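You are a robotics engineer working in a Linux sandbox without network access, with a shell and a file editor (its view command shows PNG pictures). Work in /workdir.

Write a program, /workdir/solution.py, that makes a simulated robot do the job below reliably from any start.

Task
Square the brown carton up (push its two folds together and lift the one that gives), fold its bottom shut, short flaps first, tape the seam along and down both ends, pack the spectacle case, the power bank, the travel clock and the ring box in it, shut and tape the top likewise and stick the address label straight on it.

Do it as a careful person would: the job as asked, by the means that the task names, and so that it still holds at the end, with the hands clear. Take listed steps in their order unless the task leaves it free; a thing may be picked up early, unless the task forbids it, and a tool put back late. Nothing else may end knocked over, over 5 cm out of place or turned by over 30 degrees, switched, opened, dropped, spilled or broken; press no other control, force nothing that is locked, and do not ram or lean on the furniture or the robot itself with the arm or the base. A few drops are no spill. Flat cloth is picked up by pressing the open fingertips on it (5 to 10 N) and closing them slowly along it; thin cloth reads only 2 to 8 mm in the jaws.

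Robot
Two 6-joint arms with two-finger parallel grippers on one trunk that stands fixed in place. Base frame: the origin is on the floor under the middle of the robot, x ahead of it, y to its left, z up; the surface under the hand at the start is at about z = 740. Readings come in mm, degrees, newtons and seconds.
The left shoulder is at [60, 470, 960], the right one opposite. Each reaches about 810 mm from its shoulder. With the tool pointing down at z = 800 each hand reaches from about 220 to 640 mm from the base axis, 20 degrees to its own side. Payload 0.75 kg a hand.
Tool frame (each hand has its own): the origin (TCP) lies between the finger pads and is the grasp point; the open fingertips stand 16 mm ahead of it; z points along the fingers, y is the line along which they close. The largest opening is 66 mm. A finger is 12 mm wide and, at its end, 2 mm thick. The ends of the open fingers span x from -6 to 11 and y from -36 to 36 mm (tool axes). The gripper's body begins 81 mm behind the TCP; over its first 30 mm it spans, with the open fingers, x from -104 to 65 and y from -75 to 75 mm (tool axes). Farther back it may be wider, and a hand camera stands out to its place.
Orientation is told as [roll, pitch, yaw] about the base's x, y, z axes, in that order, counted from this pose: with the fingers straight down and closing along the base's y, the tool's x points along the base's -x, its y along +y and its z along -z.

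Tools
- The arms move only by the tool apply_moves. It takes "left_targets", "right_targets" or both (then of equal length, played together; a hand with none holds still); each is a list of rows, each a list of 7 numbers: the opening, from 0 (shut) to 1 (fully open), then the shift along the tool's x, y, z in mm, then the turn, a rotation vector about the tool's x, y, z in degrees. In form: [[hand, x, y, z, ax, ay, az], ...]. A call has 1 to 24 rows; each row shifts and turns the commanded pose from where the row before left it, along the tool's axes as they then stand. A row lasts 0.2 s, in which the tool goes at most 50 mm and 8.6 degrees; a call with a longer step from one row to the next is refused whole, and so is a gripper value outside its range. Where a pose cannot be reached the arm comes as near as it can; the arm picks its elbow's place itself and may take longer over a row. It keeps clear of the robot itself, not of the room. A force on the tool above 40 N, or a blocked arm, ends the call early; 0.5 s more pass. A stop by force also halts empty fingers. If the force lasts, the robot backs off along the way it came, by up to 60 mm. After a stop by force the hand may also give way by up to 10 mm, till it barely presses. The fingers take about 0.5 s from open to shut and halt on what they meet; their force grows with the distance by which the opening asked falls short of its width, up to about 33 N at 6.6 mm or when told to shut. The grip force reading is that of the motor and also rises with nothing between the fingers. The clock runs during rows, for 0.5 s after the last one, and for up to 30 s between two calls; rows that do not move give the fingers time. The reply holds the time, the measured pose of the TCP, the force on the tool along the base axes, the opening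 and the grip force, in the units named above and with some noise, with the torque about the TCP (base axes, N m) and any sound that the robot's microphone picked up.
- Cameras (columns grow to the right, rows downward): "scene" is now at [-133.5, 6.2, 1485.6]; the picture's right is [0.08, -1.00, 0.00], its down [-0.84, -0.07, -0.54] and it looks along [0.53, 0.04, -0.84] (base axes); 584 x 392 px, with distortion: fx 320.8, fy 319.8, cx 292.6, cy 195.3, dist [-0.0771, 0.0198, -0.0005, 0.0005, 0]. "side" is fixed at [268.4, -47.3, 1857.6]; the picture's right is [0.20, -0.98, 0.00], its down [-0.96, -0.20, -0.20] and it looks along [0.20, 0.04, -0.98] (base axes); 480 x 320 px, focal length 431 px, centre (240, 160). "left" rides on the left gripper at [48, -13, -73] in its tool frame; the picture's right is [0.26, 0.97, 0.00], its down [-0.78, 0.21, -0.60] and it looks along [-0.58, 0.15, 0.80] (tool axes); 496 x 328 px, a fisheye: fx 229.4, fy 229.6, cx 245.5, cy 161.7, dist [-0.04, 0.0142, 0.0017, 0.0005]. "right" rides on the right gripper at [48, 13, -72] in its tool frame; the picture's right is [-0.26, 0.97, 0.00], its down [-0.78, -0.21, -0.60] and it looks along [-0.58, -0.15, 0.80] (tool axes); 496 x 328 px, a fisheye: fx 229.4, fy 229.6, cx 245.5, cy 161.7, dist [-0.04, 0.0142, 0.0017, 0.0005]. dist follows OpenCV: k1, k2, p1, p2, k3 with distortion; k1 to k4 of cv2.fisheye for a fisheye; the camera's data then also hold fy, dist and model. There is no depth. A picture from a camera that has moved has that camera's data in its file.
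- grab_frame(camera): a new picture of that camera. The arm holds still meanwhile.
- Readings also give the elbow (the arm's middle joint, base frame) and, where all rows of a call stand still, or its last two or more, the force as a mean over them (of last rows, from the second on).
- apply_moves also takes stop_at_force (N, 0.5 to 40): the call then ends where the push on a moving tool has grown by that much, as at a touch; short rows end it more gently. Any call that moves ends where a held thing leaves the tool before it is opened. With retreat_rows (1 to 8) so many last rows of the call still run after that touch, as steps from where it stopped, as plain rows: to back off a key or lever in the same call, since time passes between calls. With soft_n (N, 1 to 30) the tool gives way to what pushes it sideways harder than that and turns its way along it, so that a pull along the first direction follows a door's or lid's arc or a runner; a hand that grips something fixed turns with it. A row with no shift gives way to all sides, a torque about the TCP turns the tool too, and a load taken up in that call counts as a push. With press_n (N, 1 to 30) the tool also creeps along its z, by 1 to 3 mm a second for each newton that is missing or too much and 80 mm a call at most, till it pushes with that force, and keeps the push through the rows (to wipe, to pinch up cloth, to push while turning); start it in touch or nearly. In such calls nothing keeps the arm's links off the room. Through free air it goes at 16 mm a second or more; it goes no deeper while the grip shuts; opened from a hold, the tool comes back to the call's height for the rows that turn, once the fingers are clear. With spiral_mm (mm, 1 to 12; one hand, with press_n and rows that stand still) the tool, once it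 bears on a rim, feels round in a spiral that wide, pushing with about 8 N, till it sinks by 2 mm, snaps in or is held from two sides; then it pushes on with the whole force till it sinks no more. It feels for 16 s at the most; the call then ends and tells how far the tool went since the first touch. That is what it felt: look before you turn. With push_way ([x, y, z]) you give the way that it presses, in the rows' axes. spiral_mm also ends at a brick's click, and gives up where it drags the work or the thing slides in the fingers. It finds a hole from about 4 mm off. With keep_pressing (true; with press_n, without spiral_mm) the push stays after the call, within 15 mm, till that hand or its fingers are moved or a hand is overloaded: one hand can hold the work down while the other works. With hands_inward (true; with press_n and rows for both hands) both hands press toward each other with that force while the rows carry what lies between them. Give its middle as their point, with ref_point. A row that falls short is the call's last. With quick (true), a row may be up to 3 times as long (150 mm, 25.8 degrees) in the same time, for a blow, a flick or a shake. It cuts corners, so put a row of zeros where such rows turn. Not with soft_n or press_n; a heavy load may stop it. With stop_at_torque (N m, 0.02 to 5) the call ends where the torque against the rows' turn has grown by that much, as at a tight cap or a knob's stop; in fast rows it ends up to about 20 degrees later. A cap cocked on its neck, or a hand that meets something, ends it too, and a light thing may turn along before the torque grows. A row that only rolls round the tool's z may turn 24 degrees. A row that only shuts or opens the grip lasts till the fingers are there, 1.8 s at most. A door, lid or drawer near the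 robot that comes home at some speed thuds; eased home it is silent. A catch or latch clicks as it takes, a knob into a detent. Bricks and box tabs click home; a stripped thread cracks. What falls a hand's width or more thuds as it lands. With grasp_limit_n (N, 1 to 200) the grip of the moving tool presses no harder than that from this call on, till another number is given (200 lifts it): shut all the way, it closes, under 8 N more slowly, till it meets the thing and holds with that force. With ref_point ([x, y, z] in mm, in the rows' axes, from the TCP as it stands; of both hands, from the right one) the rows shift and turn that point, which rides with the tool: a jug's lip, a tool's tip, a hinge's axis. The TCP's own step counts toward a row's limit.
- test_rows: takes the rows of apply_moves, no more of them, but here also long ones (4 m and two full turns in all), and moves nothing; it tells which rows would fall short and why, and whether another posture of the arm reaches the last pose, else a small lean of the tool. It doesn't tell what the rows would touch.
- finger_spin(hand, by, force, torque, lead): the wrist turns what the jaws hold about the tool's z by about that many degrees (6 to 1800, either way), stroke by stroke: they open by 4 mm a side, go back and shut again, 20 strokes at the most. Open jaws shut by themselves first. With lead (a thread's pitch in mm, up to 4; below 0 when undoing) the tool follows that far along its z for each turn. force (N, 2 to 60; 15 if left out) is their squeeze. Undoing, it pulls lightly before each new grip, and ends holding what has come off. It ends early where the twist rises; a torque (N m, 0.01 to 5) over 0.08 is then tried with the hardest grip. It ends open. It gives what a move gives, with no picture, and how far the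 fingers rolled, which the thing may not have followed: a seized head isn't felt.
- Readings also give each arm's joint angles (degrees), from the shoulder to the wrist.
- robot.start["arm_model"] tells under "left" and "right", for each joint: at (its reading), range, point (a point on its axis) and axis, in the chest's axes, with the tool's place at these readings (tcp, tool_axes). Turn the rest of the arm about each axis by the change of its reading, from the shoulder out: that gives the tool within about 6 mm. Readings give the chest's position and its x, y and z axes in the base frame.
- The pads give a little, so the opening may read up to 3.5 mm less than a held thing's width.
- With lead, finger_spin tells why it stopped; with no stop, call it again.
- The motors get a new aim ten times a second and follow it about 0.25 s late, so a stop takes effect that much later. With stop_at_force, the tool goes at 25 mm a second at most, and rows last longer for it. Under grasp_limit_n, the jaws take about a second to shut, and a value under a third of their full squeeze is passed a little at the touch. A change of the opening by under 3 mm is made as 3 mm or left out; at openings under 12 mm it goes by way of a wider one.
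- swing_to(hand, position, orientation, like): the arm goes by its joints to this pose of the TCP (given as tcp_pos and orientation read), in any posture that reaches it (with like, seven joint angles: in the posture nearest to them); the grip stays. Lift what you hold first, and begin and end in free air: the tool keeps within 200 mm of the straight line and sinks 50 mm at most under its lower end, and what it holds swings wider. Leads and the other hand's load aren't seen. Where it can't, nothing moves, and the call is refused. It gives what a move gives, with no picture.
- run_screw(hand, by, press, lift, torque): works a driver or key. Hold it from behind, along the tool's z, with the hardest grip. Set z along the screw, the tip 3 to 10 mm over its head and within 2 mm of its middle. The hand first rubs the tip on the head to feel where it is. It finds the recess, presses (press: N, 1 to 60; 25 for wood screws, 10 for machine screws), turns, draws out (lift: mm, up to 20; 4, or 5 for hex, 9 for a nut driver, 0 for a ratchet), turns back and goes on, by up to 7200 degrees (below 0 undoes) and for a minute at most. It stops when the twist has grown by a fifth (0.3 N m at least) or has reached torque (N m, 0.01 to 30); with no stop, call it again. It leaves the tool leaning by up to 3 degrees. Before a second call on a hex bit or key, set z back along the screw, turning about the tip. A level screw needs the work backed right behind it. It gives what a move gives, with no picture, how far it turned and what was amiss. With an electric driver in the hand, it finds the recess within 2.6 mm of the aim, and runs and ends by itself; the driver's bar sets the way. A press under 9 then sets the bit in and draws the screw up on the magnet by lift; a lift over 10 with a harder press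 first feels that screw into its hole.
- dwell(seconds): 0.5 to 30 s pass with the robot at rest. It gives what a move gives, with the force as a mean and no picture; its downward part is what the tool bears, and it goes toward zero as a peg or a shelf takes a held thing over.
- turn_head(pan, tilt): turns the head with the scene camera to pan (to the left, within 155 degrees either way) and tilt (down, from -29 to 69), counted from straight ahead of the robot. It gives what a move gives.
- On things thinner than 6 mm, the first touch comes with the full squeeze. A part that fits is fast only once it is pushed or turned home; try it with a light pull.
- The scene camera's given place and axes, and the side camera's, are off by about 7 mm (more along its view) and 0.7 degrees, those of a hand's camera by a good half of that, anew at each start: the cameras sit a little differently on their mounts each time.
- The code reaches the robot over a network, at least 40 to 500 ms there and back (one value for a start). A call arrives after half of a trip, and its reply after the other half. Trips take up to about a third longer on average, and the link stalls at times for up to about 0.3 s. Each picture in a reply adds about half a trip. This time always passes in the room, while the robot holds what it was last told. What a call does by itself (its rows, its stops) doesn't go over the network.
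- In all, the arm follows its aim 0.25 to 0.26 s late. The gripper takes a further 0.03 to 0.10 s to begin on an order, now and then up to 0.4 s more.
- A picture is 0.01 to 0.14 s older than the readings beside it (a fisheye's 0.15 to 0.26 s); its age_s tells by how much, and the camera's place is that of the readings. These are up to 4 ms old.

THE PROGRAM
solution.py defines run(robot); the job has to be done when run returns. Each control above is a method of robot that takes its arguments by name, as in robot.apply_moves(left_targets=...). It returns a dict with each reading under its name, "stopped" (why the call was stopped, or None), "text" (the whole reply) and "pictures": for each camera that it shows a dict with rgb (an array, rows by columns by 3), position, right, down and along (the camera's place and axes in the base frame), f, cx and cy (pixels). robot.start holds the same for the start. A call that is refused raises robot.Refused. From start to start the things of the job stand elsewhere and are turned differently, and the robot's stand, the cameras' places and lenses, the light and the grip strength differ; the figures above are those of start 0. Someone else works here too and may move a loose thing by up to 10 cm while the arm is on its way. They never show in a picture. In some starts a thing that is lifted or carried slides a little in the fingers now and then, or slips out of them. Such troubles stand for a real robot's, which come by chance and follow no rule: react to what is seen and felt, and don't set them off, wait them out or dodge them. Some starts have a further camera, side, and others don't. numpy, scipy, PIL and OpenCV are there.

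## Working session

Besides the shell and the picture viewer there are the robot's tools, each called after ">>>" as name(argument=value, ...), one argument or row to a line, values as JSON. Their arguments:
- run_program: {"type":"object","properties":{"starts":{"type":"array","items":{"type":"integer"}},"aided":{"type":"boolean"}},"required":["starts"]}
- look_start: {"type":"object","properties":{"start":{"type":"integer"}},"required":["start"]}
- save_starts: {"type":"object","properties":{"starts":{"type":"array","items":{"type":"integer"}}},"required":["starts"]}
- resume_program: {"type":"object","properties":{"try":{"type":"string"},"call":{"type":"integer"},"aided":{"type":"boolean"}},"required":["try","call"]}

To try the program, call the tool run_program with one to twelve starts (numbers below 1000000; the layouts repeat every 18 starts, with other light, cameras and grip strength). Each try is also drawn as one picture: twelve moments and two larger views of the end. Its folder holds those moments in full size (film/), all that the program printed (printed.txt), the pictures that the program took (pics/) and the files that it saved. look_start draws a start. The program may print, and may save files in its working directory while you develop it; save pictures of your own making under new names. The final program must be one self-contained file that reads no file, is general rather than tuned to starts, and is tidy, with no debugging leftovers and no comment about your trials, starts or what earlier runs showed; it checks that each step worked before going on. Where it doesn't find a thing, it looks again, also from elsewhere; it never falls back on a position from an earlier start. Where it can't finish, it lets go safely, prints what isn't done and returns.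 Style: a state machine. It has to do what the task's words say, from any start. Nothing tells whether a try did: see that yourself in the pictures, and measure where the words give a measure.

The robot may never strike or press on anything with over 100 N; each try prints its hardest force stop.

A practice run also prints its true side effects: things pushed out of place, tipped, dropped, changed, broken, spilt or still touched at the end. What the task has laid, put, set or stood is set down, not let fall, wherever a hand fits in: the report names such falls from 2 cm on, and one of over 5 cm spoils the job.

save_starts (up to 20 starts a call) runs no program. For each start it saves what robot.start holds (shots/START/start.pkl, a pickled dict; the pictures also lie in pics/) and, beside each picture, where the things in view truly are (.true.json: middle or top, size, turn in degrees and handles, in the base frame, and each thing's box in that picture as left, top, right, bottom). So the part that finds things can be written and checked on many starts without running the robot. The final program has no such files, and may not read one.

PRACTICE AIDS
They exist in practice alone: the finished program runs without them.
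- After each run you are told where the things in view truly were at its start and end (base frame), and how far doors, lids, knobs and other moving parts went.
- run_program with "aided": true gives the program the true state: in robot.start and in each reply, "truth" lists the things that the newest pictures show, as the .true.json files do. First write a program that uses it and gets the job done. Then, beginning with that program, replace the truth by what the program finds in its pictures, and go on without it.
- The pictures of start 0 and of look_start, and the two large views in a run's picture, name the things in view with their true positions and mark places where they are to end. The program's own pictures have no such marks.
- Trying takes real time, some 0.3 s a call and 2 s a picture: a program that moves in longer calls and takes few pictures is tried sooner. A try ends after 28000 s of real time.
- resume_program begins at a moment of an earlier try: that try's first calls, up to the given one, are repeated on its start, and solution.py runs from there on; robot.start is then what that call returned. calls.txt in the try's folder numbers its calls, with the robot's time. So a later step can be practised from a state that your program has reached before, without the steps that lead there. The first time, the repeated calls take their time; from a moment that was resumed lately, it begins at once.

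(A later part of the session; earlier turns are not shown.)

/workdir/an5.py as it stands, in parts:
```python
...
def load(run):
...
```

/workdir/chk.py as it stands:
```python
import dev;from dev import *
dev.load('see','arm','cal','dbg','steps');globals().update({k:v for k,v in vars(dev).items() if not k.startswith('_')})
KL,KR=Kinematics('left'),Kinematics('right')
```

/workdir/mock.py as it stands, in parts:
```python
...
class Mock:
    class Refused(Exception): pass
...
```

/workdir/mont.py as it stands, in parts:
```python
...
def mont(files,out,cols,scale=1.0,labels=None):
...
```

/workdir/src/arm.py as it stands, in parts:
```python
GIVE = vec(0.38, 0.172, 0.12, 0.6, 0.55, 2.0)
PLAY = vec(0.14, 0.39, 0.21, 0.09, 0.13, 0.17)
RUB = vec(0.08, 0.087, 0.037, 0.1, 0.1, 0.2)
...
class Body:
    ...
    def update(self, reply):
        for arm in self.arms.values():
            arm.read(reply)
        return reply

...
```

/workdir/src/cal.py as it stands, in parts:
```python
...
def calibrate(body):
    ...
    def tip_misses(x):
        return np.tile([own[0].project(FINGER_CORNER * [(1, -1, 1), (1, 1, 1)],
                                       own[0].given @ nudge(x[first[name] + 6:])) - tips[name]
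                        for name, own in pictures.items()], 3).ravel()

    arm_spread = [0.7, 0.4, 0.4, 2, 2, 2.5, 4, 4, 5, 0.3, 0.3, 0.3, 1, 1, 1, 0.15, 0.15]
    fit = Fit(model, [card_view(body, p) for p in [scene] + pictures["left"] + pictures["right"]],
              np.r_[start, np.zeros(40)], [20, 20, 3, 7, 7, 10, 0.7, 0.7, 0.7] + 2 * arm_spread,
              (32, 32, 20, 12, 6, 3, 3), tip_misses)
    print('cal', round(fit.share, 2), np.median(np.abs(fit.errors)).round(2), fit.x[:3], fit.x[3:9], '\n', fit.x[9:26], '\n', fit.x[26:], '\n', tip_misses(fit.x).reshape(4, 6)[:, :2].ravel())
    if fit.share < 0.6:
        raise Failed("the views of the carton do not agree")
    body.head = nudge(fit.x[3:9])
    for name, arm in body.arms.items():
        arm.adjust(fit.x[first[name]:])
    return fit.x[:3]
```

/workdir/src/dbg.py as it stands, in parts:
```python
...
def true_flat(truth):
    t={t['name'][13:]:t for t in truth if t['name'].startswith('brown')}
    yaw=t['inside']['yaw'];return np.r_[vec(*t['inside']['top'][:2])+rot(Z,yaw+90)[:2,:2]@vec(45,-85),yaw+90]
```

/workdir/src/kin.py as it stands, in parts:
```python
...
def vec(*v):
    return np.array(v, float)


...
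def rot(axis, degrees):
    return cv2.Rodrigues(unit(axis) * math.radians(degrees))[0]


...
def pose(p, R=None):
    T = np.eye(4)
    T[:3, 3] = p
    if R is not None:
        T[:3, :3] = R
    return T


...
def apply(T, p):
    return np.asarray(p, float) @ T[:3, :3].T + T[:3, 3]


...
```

```bash
cd /workdir
sed -i 's/for name, own in pictures.items()\], 3).ravel()/for name, own in pictures.items()], 15).ravel()/; s/reshape(4, 6)/reshape(4, 30)/' src/cal.py; cat src/e7.py; echo; cat src/e10.py; echo; cat src/e13.py; grep -v "^ *!!" runs/021_start10/printed.txt | cut -c1-220 | tail -22
```

```text
def run(robot):
    b,ck,ex=begin(robot);L,R=b.left,b.right
    RT=(0,-33,16);LT=(-6,0,16)
    def lp(y,z,el=67): return at((440,y,z),dirn(-90,el),X,LT)
    def rp(y,z,el=78): return at((440,y,z),dirn(90,el),Y,RT)
    def tips(): return apply(L.T,LT),apply(R.T,RT)
    if not ck:
        y0=45;h=10
        b.jaws('left',0)
        b.move(left=lp(y0+135,800),right=rp(y0-315,800),turn=40);b.look('scene')
        b.move(left=lp(y0+135,755),right=rp(y0-315,755),speed=80)
        b.move(left=lp(y0+135,737),right=rp(y0-315,735),speed=30)
        zl,zr=[t[2] for t in tips()];yl=tips()[0][1]
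        b.move(right=rp(y0-315,zr+h),speed=30)
        b.move(right=rp(y0-300,zr+h),speed=30)
        hh=tips()[1][2]-zr;h2=h+(h-hh)*.7
        y=y0-300
        while y-tips()[1][1]<6:
            y+=6;b.move(right=rp(y,zr+h2),speed=30)
        yr=tips()[1][1]
    else: yl,yr,zl,zr,h2=180.4,-220.5,743.1,739.8,10
    def arc(a,r=0):
        el=78-max(0,a-60)*.4;s,c=math.sin(math.radians(a)),math.cos(math.radians(a))
        return rp(yr+170*(1-c)-r*s,zr+h2-3+170*s-r*c,el=el)
    def go(a,f,pr=True):
        d=unit(vec(0,240+170*math.cos(math.radians(a)),-170*math.sin(math.radians(a))))
        L.push=vec(0,-f*d[1]*.6,-10);R.push=f*d
        b.move(left=lp(yl,zl+min(3,a/20),el=max(42,67-max(0,a-20)*.6)),right=arc(a),speed=40,rest=3)
        if pr: print(a,f,tips()[1],R.force,end='');walls(b)
    b.look('scene')
    a0=50
    for A,hold in ((50,1),(70,1),(86,1),(86,15),(98,1)):
        for a in list(range(a0,A,10))+[A]: go(a,6,a==A)
        b.robot.dwell(seconds=hold)
        L.push=vec(0,0,-8);R.push=np.zeros(3)
        T=R.goal;P=[pose(T[:3,3]+vec(0,-15,20),T[:3,:3]),pose(T[:3,3]+vec(0,-130,40),T[:3,:3])]
        b.move(right=P,speed=40,rest=2);print('   free',end='');walls(b)
        b.robot.dwell(seconds=5);print('   5s',end='');walls(b);b.look('scene')
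        a0=int(T_(b.robot,'left wall')['now'])-3
        T=arc(a0);b.move(right=[pose(T[:3,3]+vec(0,-30,60),T[:3,:3]),pose(T[:3,3]+vec(0,-30,0),T[:3,:3]),T],speed=60,rest=2)

def sc(a): return math.sin(math.radians(a)),math.cos(math.radians(a))
def run(robot):
    b,ck,ex=begin(robot);L,R=b.left,b.right
    RT=(0,-33,16);RI=(0,33,16);LT=(-6,0,16)
    def lp(y,z,el=67): return at((440,y,z),dirn(-90,el),X,LT)
    def rp(y,z,el=78,loc=RT): return at((440,y,z),dirn(90,el),Y,loc)
    def tips(): return apply(L.T,LT),apply(R.T,RT),apply(R.T,RI)
    def rep(s): print(s,*[t.round() for t in tips()],L.force.round(),R.force.round(),end='');walls(b)
    yl,yr,zl,zr,h2=180.4,-220.5,743.1,739.8,10
    b.look('scene');rep('begin')
    for a in (50,55,60,65,70,75,80,85,90,92):
        s,c=sc(a);k=(a-50)/42;shift=140*k
        d=unit(vec(0,240+170*c,-170*s))
        L.push=vec(0,-4,0);R.push=6*d
        b.move(left=lp(yl-shift,zl+10+8*k,el=55-12*min(1,2*k)),right=rp(yr+170*(1-c)-shift,zr+7+170*s-25*k,el=78-8*k),speed=40,rest=1)
        rep(a)
    b.look('scene')
    R.push=vec(0,3,-14);b.move(right=R.goal,rest=4);rep('press')
    p=apply(R.T,RI)
    L.push=np.zeros(3);b.move(left=lp(yl+60,900,el=55),speed=100);rep('left off');b.look('scene')
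    save(b,'held',p=p)
    a0=92
    def top(a,up=0):
        s,c=sc(a);s0,c0=sc(a0)
        return rp(p[1]-170*(c-c0),p[2]+170*(s-s0)+up,el=np.interp(a,(92,120),(70,86)),loc=RI)
    for a in (100,110,120,130,140):
        R.push=vec(0,2,-np.interp(a,(100,130),(14,6)));b.move(right=top(a),speed=40,rest=1);rep(a)
    b.look('scene')
    b.robot.dwell(seconds=2)
    R.push=np.zeros(3)
    for a in (130,120,110,100,90):
        b.move(right=top(a,(140-a)*.3),speed=40,rest=1);rep(a)
    b.move(right=top(90,60),speed=40);rep('free');b.robot.dwell(seconds=10);rep('10s');b.look('scene')
    save(b,'square')

def pinch(K,s,z,w=0,back=0,end=-1,f=1):
    R=aim(z,f*Y);return K@pose(vec(end*95,s*118,w)-(16+back)*R[:,2],R)
def carry(b,frames,zs,w=0,end=-1,f=1):
    L,R=b.left,b.right;arms=((L,1,zs[0]),(R,-1,zs[1]))
    P={a.name:[pinch(frames[0],s,z,w,75,end,f)]+[pinch(K,s,z,w,0,end,f) for K in frames]+[pinch(frames[-1],s,dirn(0,min(0,-math.degrees(math.asin(z[2])))) if end<0 else z,0,55,end,f)] for a,s,z in arms}
    b.obstacles['carton']=(frames[0],vec(136,120,85));b.travel(grip=1,settle=2,**P)
    b.look('left');b.look('right')
    b.move(**{n:p[1] for n,p in P.items()},speed=60,settle=2)
    b.move(**{n:p[1] for n,p in P.items()},grip=0,rest=5);parts(b,'pinched %s %s'%(L.width,R.width));b.look('scene')
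    assert min(L.width,R.width)>.5
    b.move(**{n:p[2:-1] for n,p in P.items()},speed=60,turn=20,rest=2);b.look('scene');parts(b,'there')
    b.move(**{n:p[-2] for n,p in P.items()},grip=.6,rest=4);parts(b,'open')
    b.move(**{n:p[-1] for n,p in P.items()},speed=60);b.look('scene');parts(b,'off')
def where(b):
    l,r=T_(b.robot,'left wall'),T_(b.robot,'right wall');v=np.subtract(l['centre'],r['centre'])
    return np.add(l['centre'],r['centre'])/2,math.degrees(math.atan2(-v[0],v[1]))
def run(robot):
    b,ck,ex=begin(robot);L,R=b.left,b.right
    b.look('scene')
    K=lambda c,yaw,a:pose(c,rot(Z,yaw)@rot(Y,a))
    z=dirn(0,20)
    carry(b,[K((446,-62,828),-2,0),K((446,-62,870),0,0),K((425,-45,905),0,22),K((400,-25,912),0,45),K((375,-10,905),0,68),K((355,0,888),0,90),K((355,0,874),0,90)],(z,z),35)
    save(b,'stood')
    c,yaw=where(b);c[2]=876
    carry(b,[K(c,yaw,90),K(c+15*Z,yaw,90),K((380,-50,891),25,90),K((400,-100,891),50,90),K((400,-100,874),50,90)],(dirn(0,15),dirn(0,-15)))
    save(b,'yawed')
2 24 [ 437.7 -218.6  748.8] [ 10.5 -15.6  -3. ]       left wall=2 back wall=178 ([450.0, 71.0, 742.0], -91.0, 0)
5 24 [ 432.5 -217.5  752.8] [ -2.3 -23.6  -8.8]       left wall=3 back wall=177 ([449.0, 72.0, 743.0], -92.0, 0)
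12 20 [ 434.  -214.3  774.7] [ -2.5 -19.6  -7.1]       left wall=10.7 back wall=169.3 ([449.0, 72.0, 742.0], -91.0, 0)
22 14 [ 435.  -204.8  807.9] [ -2.6 -13.   -5.4]       left wall=22.5 back wall=157.5 ([449.0, 72.0, 742.0], -91.0, 0)
35 12 [ 436.4 -185.4  843.8] [ -2.2 -11.4  -2.9]       left wall=36.8 back wall=143.2 ([450.0, 72.0, 743.0], -91.0, 1)
50 10 [ 435.9 -154.8  877.8] [-11.2 -14.8   1.6]       left wall=53.8 back wall=126.2 ([451.0, 69.0, 744.0], -92.0, 1)
== checkpoint a50 call 22
50 6 [ 436.2 -154.8  877.8] [-9.1 -9.9  1.7]       left wall=53.7 back wall=126.3 ([451.0, 69.0, 744.0], -92.0, 1)
back       back wall=173.5 left wall=6.5 ([451.0, 67.0, 744.0], -91.0, 1)
       back wall=174.2 left wall=5.8 ([452.0, 66.0, 744.0], -91.0, 1)
70 6 [ 436.5 -105.7  904.9] [-13.  -14.3  -2. ]       left wall=73.3 back wall=106.7 ([453.0, 67.0, 745.0], -93.0, 2)
back       back wall=172.9 left wall=7.1 ([454.0, 66.0, 744.0], -92.0, 1)
       back wall=173.6 left wall=6.4 ([455.0, 66.0, 744.0], -92.0, 1)
90 6 [434.5 -47.5 914.5] [-11.5 -12.8  -1.1]       left wall=93.5 back wall=86.5 ([451.0, 66.0, 746.0], -95.0, 2)
back       right wall=7.5 back wall=172.5 left wall=7.5 ([456.0, 67.0, 744.0], -92.0, 1)
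       right wall=6.9 back wall=173.1 left wall=6.9 ([456.0, 66.0, 744.0], -92.0, 1)
stopped: stopped in row 7 (right hand): the force on the tool passed its limit at 40 N (the readings are from after the stop); the commanded pose is now the measured one
110 6 [453.8 -17.3 893.2] [-16.4 -36.    0.5]       left wall=124.7 back wall=55.3 ([462.0, 21.0, 755.0], -91.0, 6)
back       right wall=16 back wall=164 left wall=16 ([456.0, 67.0, 762.0], -91.0, 10)
       right wall=9.4 back wall=170.6 left wall=9.4 ([456.0, 69.0, 742.0], -92.0, 0)
#78 t161 end | l [440. 195. 755.] lag[ 0.  1. -0.] F[ 5.  4. 11.] w0 | r [ 433. -132.  889.] lag[  7. -13.  -0.] F[-5. -6. -3.] w66
       lw=52.6 rw=52.6 kw=127.4 lbf=0 rbf=-0 kbf=0 ltf=0 rtf=-0 ktf=0 in ([408.0, 65.0, 828.0], -92.0) fw ([452.0, 63.0, 742.0], -92.0, 0)
```

```bash
cd /workdir && cat > layouts.py <<'E'
from chk import *
def truth(i):
    t={}
    for f in glob.glob(f'/workdir/shots/{i}/pics/*.true.json'):
        d=json.load(open(f));d=d if isinstance(d,list) else [v for v in d.values() if isinstance(v,list)][0]
        t.update({x['name']:x for x in d})
    return t
if __name__=='__main__':
  ims=[];s=.42
  px=lambda p:np.round(np.c_[(620-p[:,1])*s,(860-p[:,0])*s]).astype(np.int32)
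  for i in(0,1,2,3,4,5,9,11,12,13,15,16):
    t=truth(i);im=np.full((int(680*s),int(1280*s),3),60,np.uint8)
    for x in range(200,900,100):
        for y in range(-600,700,100): cv2.circle(im,tuple(px(vec(x,y)[None])[0]),1+(y==0),(160,160,160),-1)
    def rect(c,yaw,a,b,col): cv2.polylines(im,[px(vec(*c[:2])+(vec((1,1),(1,-1),(-1,-1),(-1,1))*(a/2,b/2))@rot(Z,yaw)[:2,:2].T)],True,col,1,cv2.LINE_AA)
    f=true_flat(list(t.values()));rect(f,f[2],272,410,(80,170,230));line='%d flat %s'%(i,f.round())
    for n,col in(('spectacle case',(255,120,0)),('power bank',(0,0,0)),('travel clock',(0,0,255)),('ring box',(255,0,200)),('address label',(255,255,255))):
        if n in t: rect(t[n]['centre'],t[n]['yaw'],*t[n]['size'][:2],col)
    g=t.get('red tape gun')
    if g:
        G=pose(g['handles'][0],rot(Z,g['yaw']));rect(g['handles'][0],g['yaw'],127,22,(0,0,255));cv2.circle(im,tuple(px(apply(G,[(127,27,0)]))[0]),int(55*s),(0,140,255));rect(apply(G,(215,-20,0)),g['yaw'],80,50,(0,140,255))
        line+=' gun %s %s'%(g['handles'][0][:2],g['yaw'])
    l=t.get('address label');print(line,l and (l['centre'][:2],l['yaw']));ims.append(im)
  mont(ims,'v/m.png',3,1,[str(i) for i in(0,1,2,3,4,5,9,11,12,13,15,16)])
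E
python3 layouts.py
```

```text
0 flat [469. -66.  -5.] gun [373.0, -480.0] 49.0 ([642.0, -410.0], -60.0)
1 flat [445. -40.   0.] gun [357.0, -474.0] 45.0 ([605.0, -410.0], -90.0)
2 flat [422. -62. -29.] ([664.0, -377.0], -115.0)
3 flat [494. -72.  -4.] gun [344.0, -488.0] 44.0 ([644.0, -387.0], -86.0)
4 flat [405. -50.  12.] gun [350.0, -454.0] 46.0 ([674.0, -356.0], -95.0)
5 flat [451. -74.  -9.] gun [454.0, -460.0] 48.0 ([719.0, -375.0], -99.0)
9 flat [417. -46. -21.] gun [328.0, -528.0] 53.0 ([566.0, -449.0], -92.0)
11 flat [426. -64. -13.] ([703.0, -361.0], -117.0)
12 flat [369. -21.  11.] gun [457.0, -448.0] 50.0 ([725.0, -362.0], -100.0)
13 flat [417. -40.  -4.] gun [433.0, -471.0] 66.0 ([650.0, -352.0], -116.0)
15 flat [470. -41.  -3.] gun [400.0, -490.0] 56.0 ([640.0, -454.0], -72.0)
16 flat [384. -37.  17.] ([659.0, -383.0], -85.0)
```

View /workdir/v/m.png

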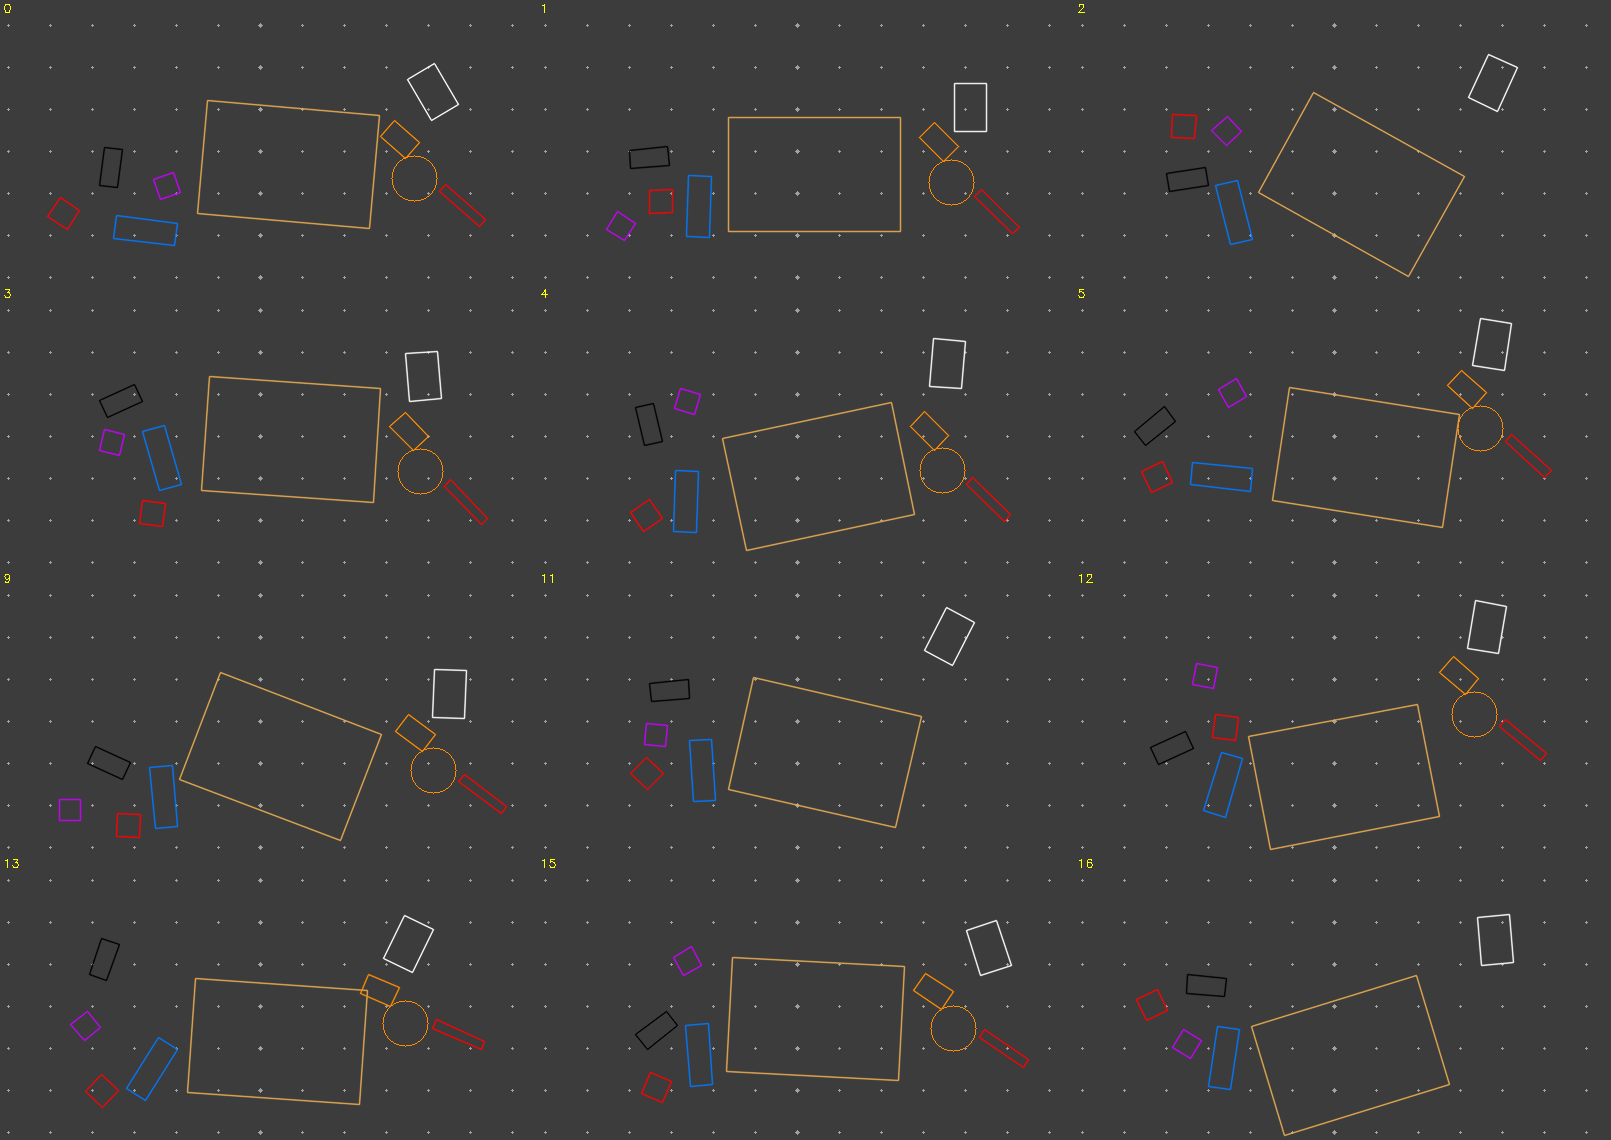

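```bash
cd /workdir; wc -l src/*.py; cat mk.sh
```

```text
  263 src/arm.py
  108 src/cal.py
   57 src/cam.py
   87 src/dbg.py
   41 src/e1.py
   34 src/e10.py
   24 src/e11.py
   25 src/e12.py
   26 src/e13.py
   24 src/e14.py
   40 src/e15.py
   26 src/e16.py
   28 src/e17.py
   40 src/e18.py
   15 src/e19.py
   43 src/e2.py
   14 src/e20.py
   20 src/e21.py
   13 src/e22.py
   20 src/e23.py
   19 src/e24.py
   32 src/e25.py
   21 src/e26.py
   21 src/e3.py
   29 src/e4.py
   32 src/e5.py
   35 src/e6.py
   40 src/e7.py
   25 src/e8.py
   16 src/e9.py
  177 src/kin.py
  161 src/see.py
   72 src/steps.py
 1628 total
#!/bin/bash
cd /workdir; out=""; for f in "$@"; do out="$out src/$f.py"; done
python3 - $out <<'P'
import sys
open('solution.py','w').write('\n\n'.join(open(f).read().strip('\n')+'\n' for f in sys.argv[1:]))
P
python3 -m py_compile solution.py
```

```bash
cd /workdir; cat src/kin.py src/cam.py
```

```text
import math
import re
import cv2
import numpy as np
from scipy.optimize import least_squares
from scipy.spatial.transform import Rotation

X, Y, Z = np.eye(3)
DOWN = np.diag([-1.0, 1.0, -1.0])
SIDE = {"left": 1.0, "right": -1.0}


def vec(*v):
    return np.array(v, float)


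def unit(v):
    return np.asarray(v, float) / max(np.linalg.norm(v), 1e-12)


def rot(axis, degrees):
    return cv2.Rodrigues(unit(axis) * math.radians(degrees))[0]


def rotvec(R):
    return np.degrees(Rotation.from_matrix(R).as_rotvec())


def from_rotvec(v):
    return cv2.Rodrigues(np.radians(np.asarray(v, float)))[0]


def pose(p, R=None):
    T = np.eye(4)
    T[:3, 3] = p
    if R is not None:
        T[:3, :3] = R
    return T


def inv(T):
    return pose(-T[:3, :3].T @ T[:3, 3], T[:3, :3].T)


def apply(T, p):
    return np.asarray(p, float) @ T[:3, :3].T + T[:3, 3]


def from_rpy(rpy):
    return rot(Z, rpy[2]) @ rot(Y, rpy[1]) @ rot(X, rpy[0]) @ DOWN


def to_rpy(R):
    return Rotation.from_matrix(R @ DOWN.T).as_euler("xyz", degrees=True)


def aim(z, y):
    """Tool axes with the fingers along z, closing as nearly along y as can be."""
    z = unit(z)
    y = unit(np.asarray(y, float) - z * np.dot(y, z))
    return np.column_stack([np.cross(y, z), y, z])


def blend(A, B, s):
    R = A[:3, :3] @ from_rotvec(s * rotvec(A[:3, :3].T @ B[:3, :3]))
    return pose(A[:3, 3] + s * (B[:3, 3] - A[:3, 3]), R)


def distance(A, B):
    """Millimetres between two poses, a degree counting as four."""
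    return max(np.linalg.norm(A[:3, 3] - B[:3, 3]), 4 * np.linalg.norm(rotvec(A[:3, :3].T @ B[:3, :3])))


def sincos(degrees):
    return math.sin(math.radians(degrees)), math.cos(math.radians(degrees))


def shifted(T, by):
    return pose(T[:3, 3] + by, T[:3, :3])


def wrap(a, period=360.0):
    return (a + period / 2) % period - period / 2


UPPER, FORE, HAND = vec(59.55, 0, 300.0), 300.0, 199.8
LOW = vec(-175, -104, 2, -175, -105, -175)
HIGH = vec(175, 70, 178, 175, 126, 175)
FLANGE = np.column_stack([-Z, Y, X])


class Kinematics:
    """One arm; joints are waist, shoulder, elbow, forearm roll, wrist pitch, wrist roll."""

    def __init__(self, name, error=(0, 0, 0, 0, 0)):
        self.shoulder = vec(60, 470 * SIDE[name], 960) + error[:3]
        self.tilt = from_rotvec((*error[3:], 0))
        s = -SIDE[name]
        self.sign = vec(s, 1, 1, s, 1, s)

    def chain(self, q):
        a = np.asarray(q) * self.sign
        R1 = self.tilt @ rot(Z, a[0])
        R2 = R1 @ rot(Y, a[1])
        R3 = R2 @ rot(Y, a[2] - 90)
        R4 = R3 @ rot(X, a[3])
        R5 = R4 @ rot(Y, a[4])
        R6 = R5 @ rot(X, a[5])
        elbow = self.shoulder + R2 @ UPPER
        wrist = elbow + FORE * R3[:, 0]
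        points = [self.shoulder, self.shoulder, elbow, wrist, wrist, wrist]
        axes = np.array([R1[:, 2], R1[:, 1], R1[:, 1], R3[:, 0], R4[:, 1], R5[:, 0]]) * self.sign[:, None]
        return pose(wrist + HAND * R6[:, 0], R6 @ FLANGE), points, axes

    def fk(self, q):
        return self.chain(q)[0]

    def jacobian(self, q):
        T, points, axes = self.chain(q)
        return np.vstack([np.cross(axes, T[:3, 3] - np.array(points)).T, axes.T])

    def effort(self, q, loads):
        """The joint torques that bear the arm itself and these forces, given with their places on the tool."""
        T, points, axes = self.chain(q)
        acting = [(apply(T, (-5, 0, -110)), 8.3 * Z, 6), ((points[2] + points[3]) / 2, 8.8 * Z, 3),
                  ((points[1] + points[2]) / 2, 7.8 * Z, 2)] + [(apply(T, p), force, 6) for p, force in loads]
        return sum((np.cross(p - np.array(points), force) * axes).sum(1) * (np.arange(6) < joints)
                   for p, force, joints in acting) / 1000

    def ik(self, T, near):
        """The elbow-up joints nearest to near, and by how many mm the wrist is out of reach."""
        w = (T[:3, 3] - HAND * T[:3, 2] - self.shoulder) @ self.tilt
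        a0 = math.degrees(math.atan2(w[1], w[0]))
        r, L = math.hypot(w[0], w[1]), np.linalg.norm(UPPER)
        d = math.hypot(r, w[2])
        short = max(0.0, d - (L + FORE - 3))
        d -= short
        lift = math.atan2(w[2], r) + math.acos(np.clip((L * L + d * d - FORE ** 2) / (2 * L * d), -1, 1))
        inner = math.acos(np.clip((L * L + FORE ** 2 - d * d) / (2 * L * FORE), -1, 1))
        lean = math.degrees(math.atan2(UPPER[0], UPPER[2]))
        a1 = 90 - math.degrees(lift) - lean
        a2 = 180 - math.degrees(inner) + lean
        M = (self.tilt @ rot(Z, a0) @ rot(Y, a1 + a2 - 90)).T @ T[:3, :3] @ FLANGE.T
        a4 = math.degrees(math.acos(np.clip(M[0, 0], -1, 1)))
        a3 = math.degrees(math.atan2(M[1, 0], -M[2, 0]))
        a5 = math.degrees(math.atan2(M[0, 1], M[0, 2]))
        options = [vec(a0, a1, a2, a3, a4, a5), vec(a0, a1, a2, a3 + 180, -a4, a5 + 180)]
        options = [near + wrap(o * self.sign - near) for o in options]
        return min(options, key=lambda o: np.abs(o - near).sum()), short

    def lifted(self, q, up, back):
        """These joints with the wrist raised and drawn toward the shoulder."""
        T, joints, _ = self.chain(q)
        out = unit((joints[3] - self.shoulder) * vec(1, 1, 0))
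        raised = self.ik(shifted(T, up * Z - back * out), q)[0]
        return np.r_[raised[:2], max(raised[2], 30), q[3:]]

    def room(self, q, T):
        """How far, in degrees or mm, these joints are from a limit, full stretch or a straight wrist."""
        reach = np.linalg.norm(UPPER) + FORE - np.linalg.norm(T[:3, 3] - HAND * T[:3, 2] - self.shoulder)
        return min(reach, abs(q[4]), *(q - LOW), *(HIGH - q))

    def follow(self, q, path):
        """The least room on the way through these poses, starting from the joints q."""
        least = self.room(q, path[0])
        for A, B in zip(path, path[1:]):
            for T in (blend(A, B, s) for s in np.linspace(0, 1, 2 + int(distance(A, B) / 30))[1:]):
                q = self.ik(T, q)[0]
                least = min(least, self.room(q, T))
        return least

    def plan(self, path, near=None):
        """The joints to begin a path with, the wrist bent whichever way suits it, and their least room."""
        q = wrap(self.ik(path[0], vec(0, 0, 90, 0, 90, 0))[0])
        options = [(o, self.follow(o, path)) for o in (q, wrap(vec(*q[:3], q[3] + 180, -q[4], q[5] + 180)))]
        return max(options, key=lambda o: min(o[1], 12) - (0 if near is None else np.abs(o[0] - near).sum() / 100)
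                   + o[1] / 1000)
class Picture:
    """A camera picture with its lens and its place in the base frame."""

    def __init__(self, data):
        self.rgb = np.asarray(data["rgb"])
        axes = np.column_stack([data["right"], data["down"], data["along"]])
        u, _, v = np.linalg.svd(axes)
        self.T = pose(data["position"], u @ v)
        self.focal = vec(data["f"], data.get("fy", data["f"]))
        self.centre = vec(data["cx"], data["cy"])
        self.dist = np.asarray(data.get("dist", np.zeros(5)), float)
        self.fisheye = data.get("model") == "fisheye"
        self.size = vec(self.rgb.shape[1], self.rgb.shape[0])
        self.clear = np.zeros(self.rgb.shape[:2], np.float32)
        self.clear[2:-2, 2:-2] = 1
        if self.fisheye:
            v, u = np.indices(self.clear.shape)
            self.clear[np.hypot(u - self.centre[0], v - self.centre[1]) > 0.485 * self.size[0]] = 0

    def shows(self, pixels):
        u, v = np.round(np.clip(pixels, 0, self.size - 1)).astype(int).T
        return self.clear[v, u] > 0

    def project(self, points, T=None):
        c = apply(inv(self.T if T is None else T), np.atleast_2d(points))
        k = self.dist
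        if self.fisheye:
            r = np.maximum(np.hypot(c[..., 0], c[..., 1]), 1e-9)
            t = np.minimum(np.arctan2(r, c[..., 2]), 1.8)
            t2 = t * t
            xy = c[..., :2] * (t * (1 + t2 * (k[0] + t2 * (k[1] + t2 * (k[2] + t2 * k[3])))) / r)[..., None]
        else:
            x, y = np.moveaxis(np.clip(c[..., :2] / np.maximum(c[..., 2:], 1e-3), -3, 3), -1, 0)
            r2 = x * x + y * y
            g = 1 + r2 * (k[0] + r2 * (k[1] + r2 * k[4]))
            xy = np.stack([x * g + 2 * k[2] * x * y + k[3] * (r2 + 2 * x * x),
                           y * g + k[2] * (r2 + 2 * y * y) + 2 * k[3] * x * y], -1)
        return xy * self.focal + self.centre

    def rays(self, pixels):
        xy = ((np.atleast_2d(pixels) - self.centre) / self.focal).astype(float)
        if self.fisheye:
            d = np.maximum(np.linalg.norm(xy, axis=1), 1e-9)
            t, k = d.copy(), self.dist
            for _ in range(8):
                t2 = t * t
                t = d / (1 + t2 * (k[0] + t2 * (k[1] + t2 * (k[2] + t2 * k[3]))))
            c = np.column_stack([xy * (np.sin(t) / d)[:, None], np.cos(t)])
        else:
            xy = cv2.undistortPoints(xy[:, None], np.eye(3), self.dist)[:, 0]
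            c = np.column_stack([xy, np.ones(len(xy))])
            c /= np.linalg.norm(c, axis=1)[:, None]
        return c @ self.T[:3, :3].T

    def on_level(self, pixels, z):
        d = self.rays(pixels)
        return self.T[:3, 3] + d * ((z - self.T[2, 3]) / np.minimum(d[:, 2], -1e-3))[:, None]
```

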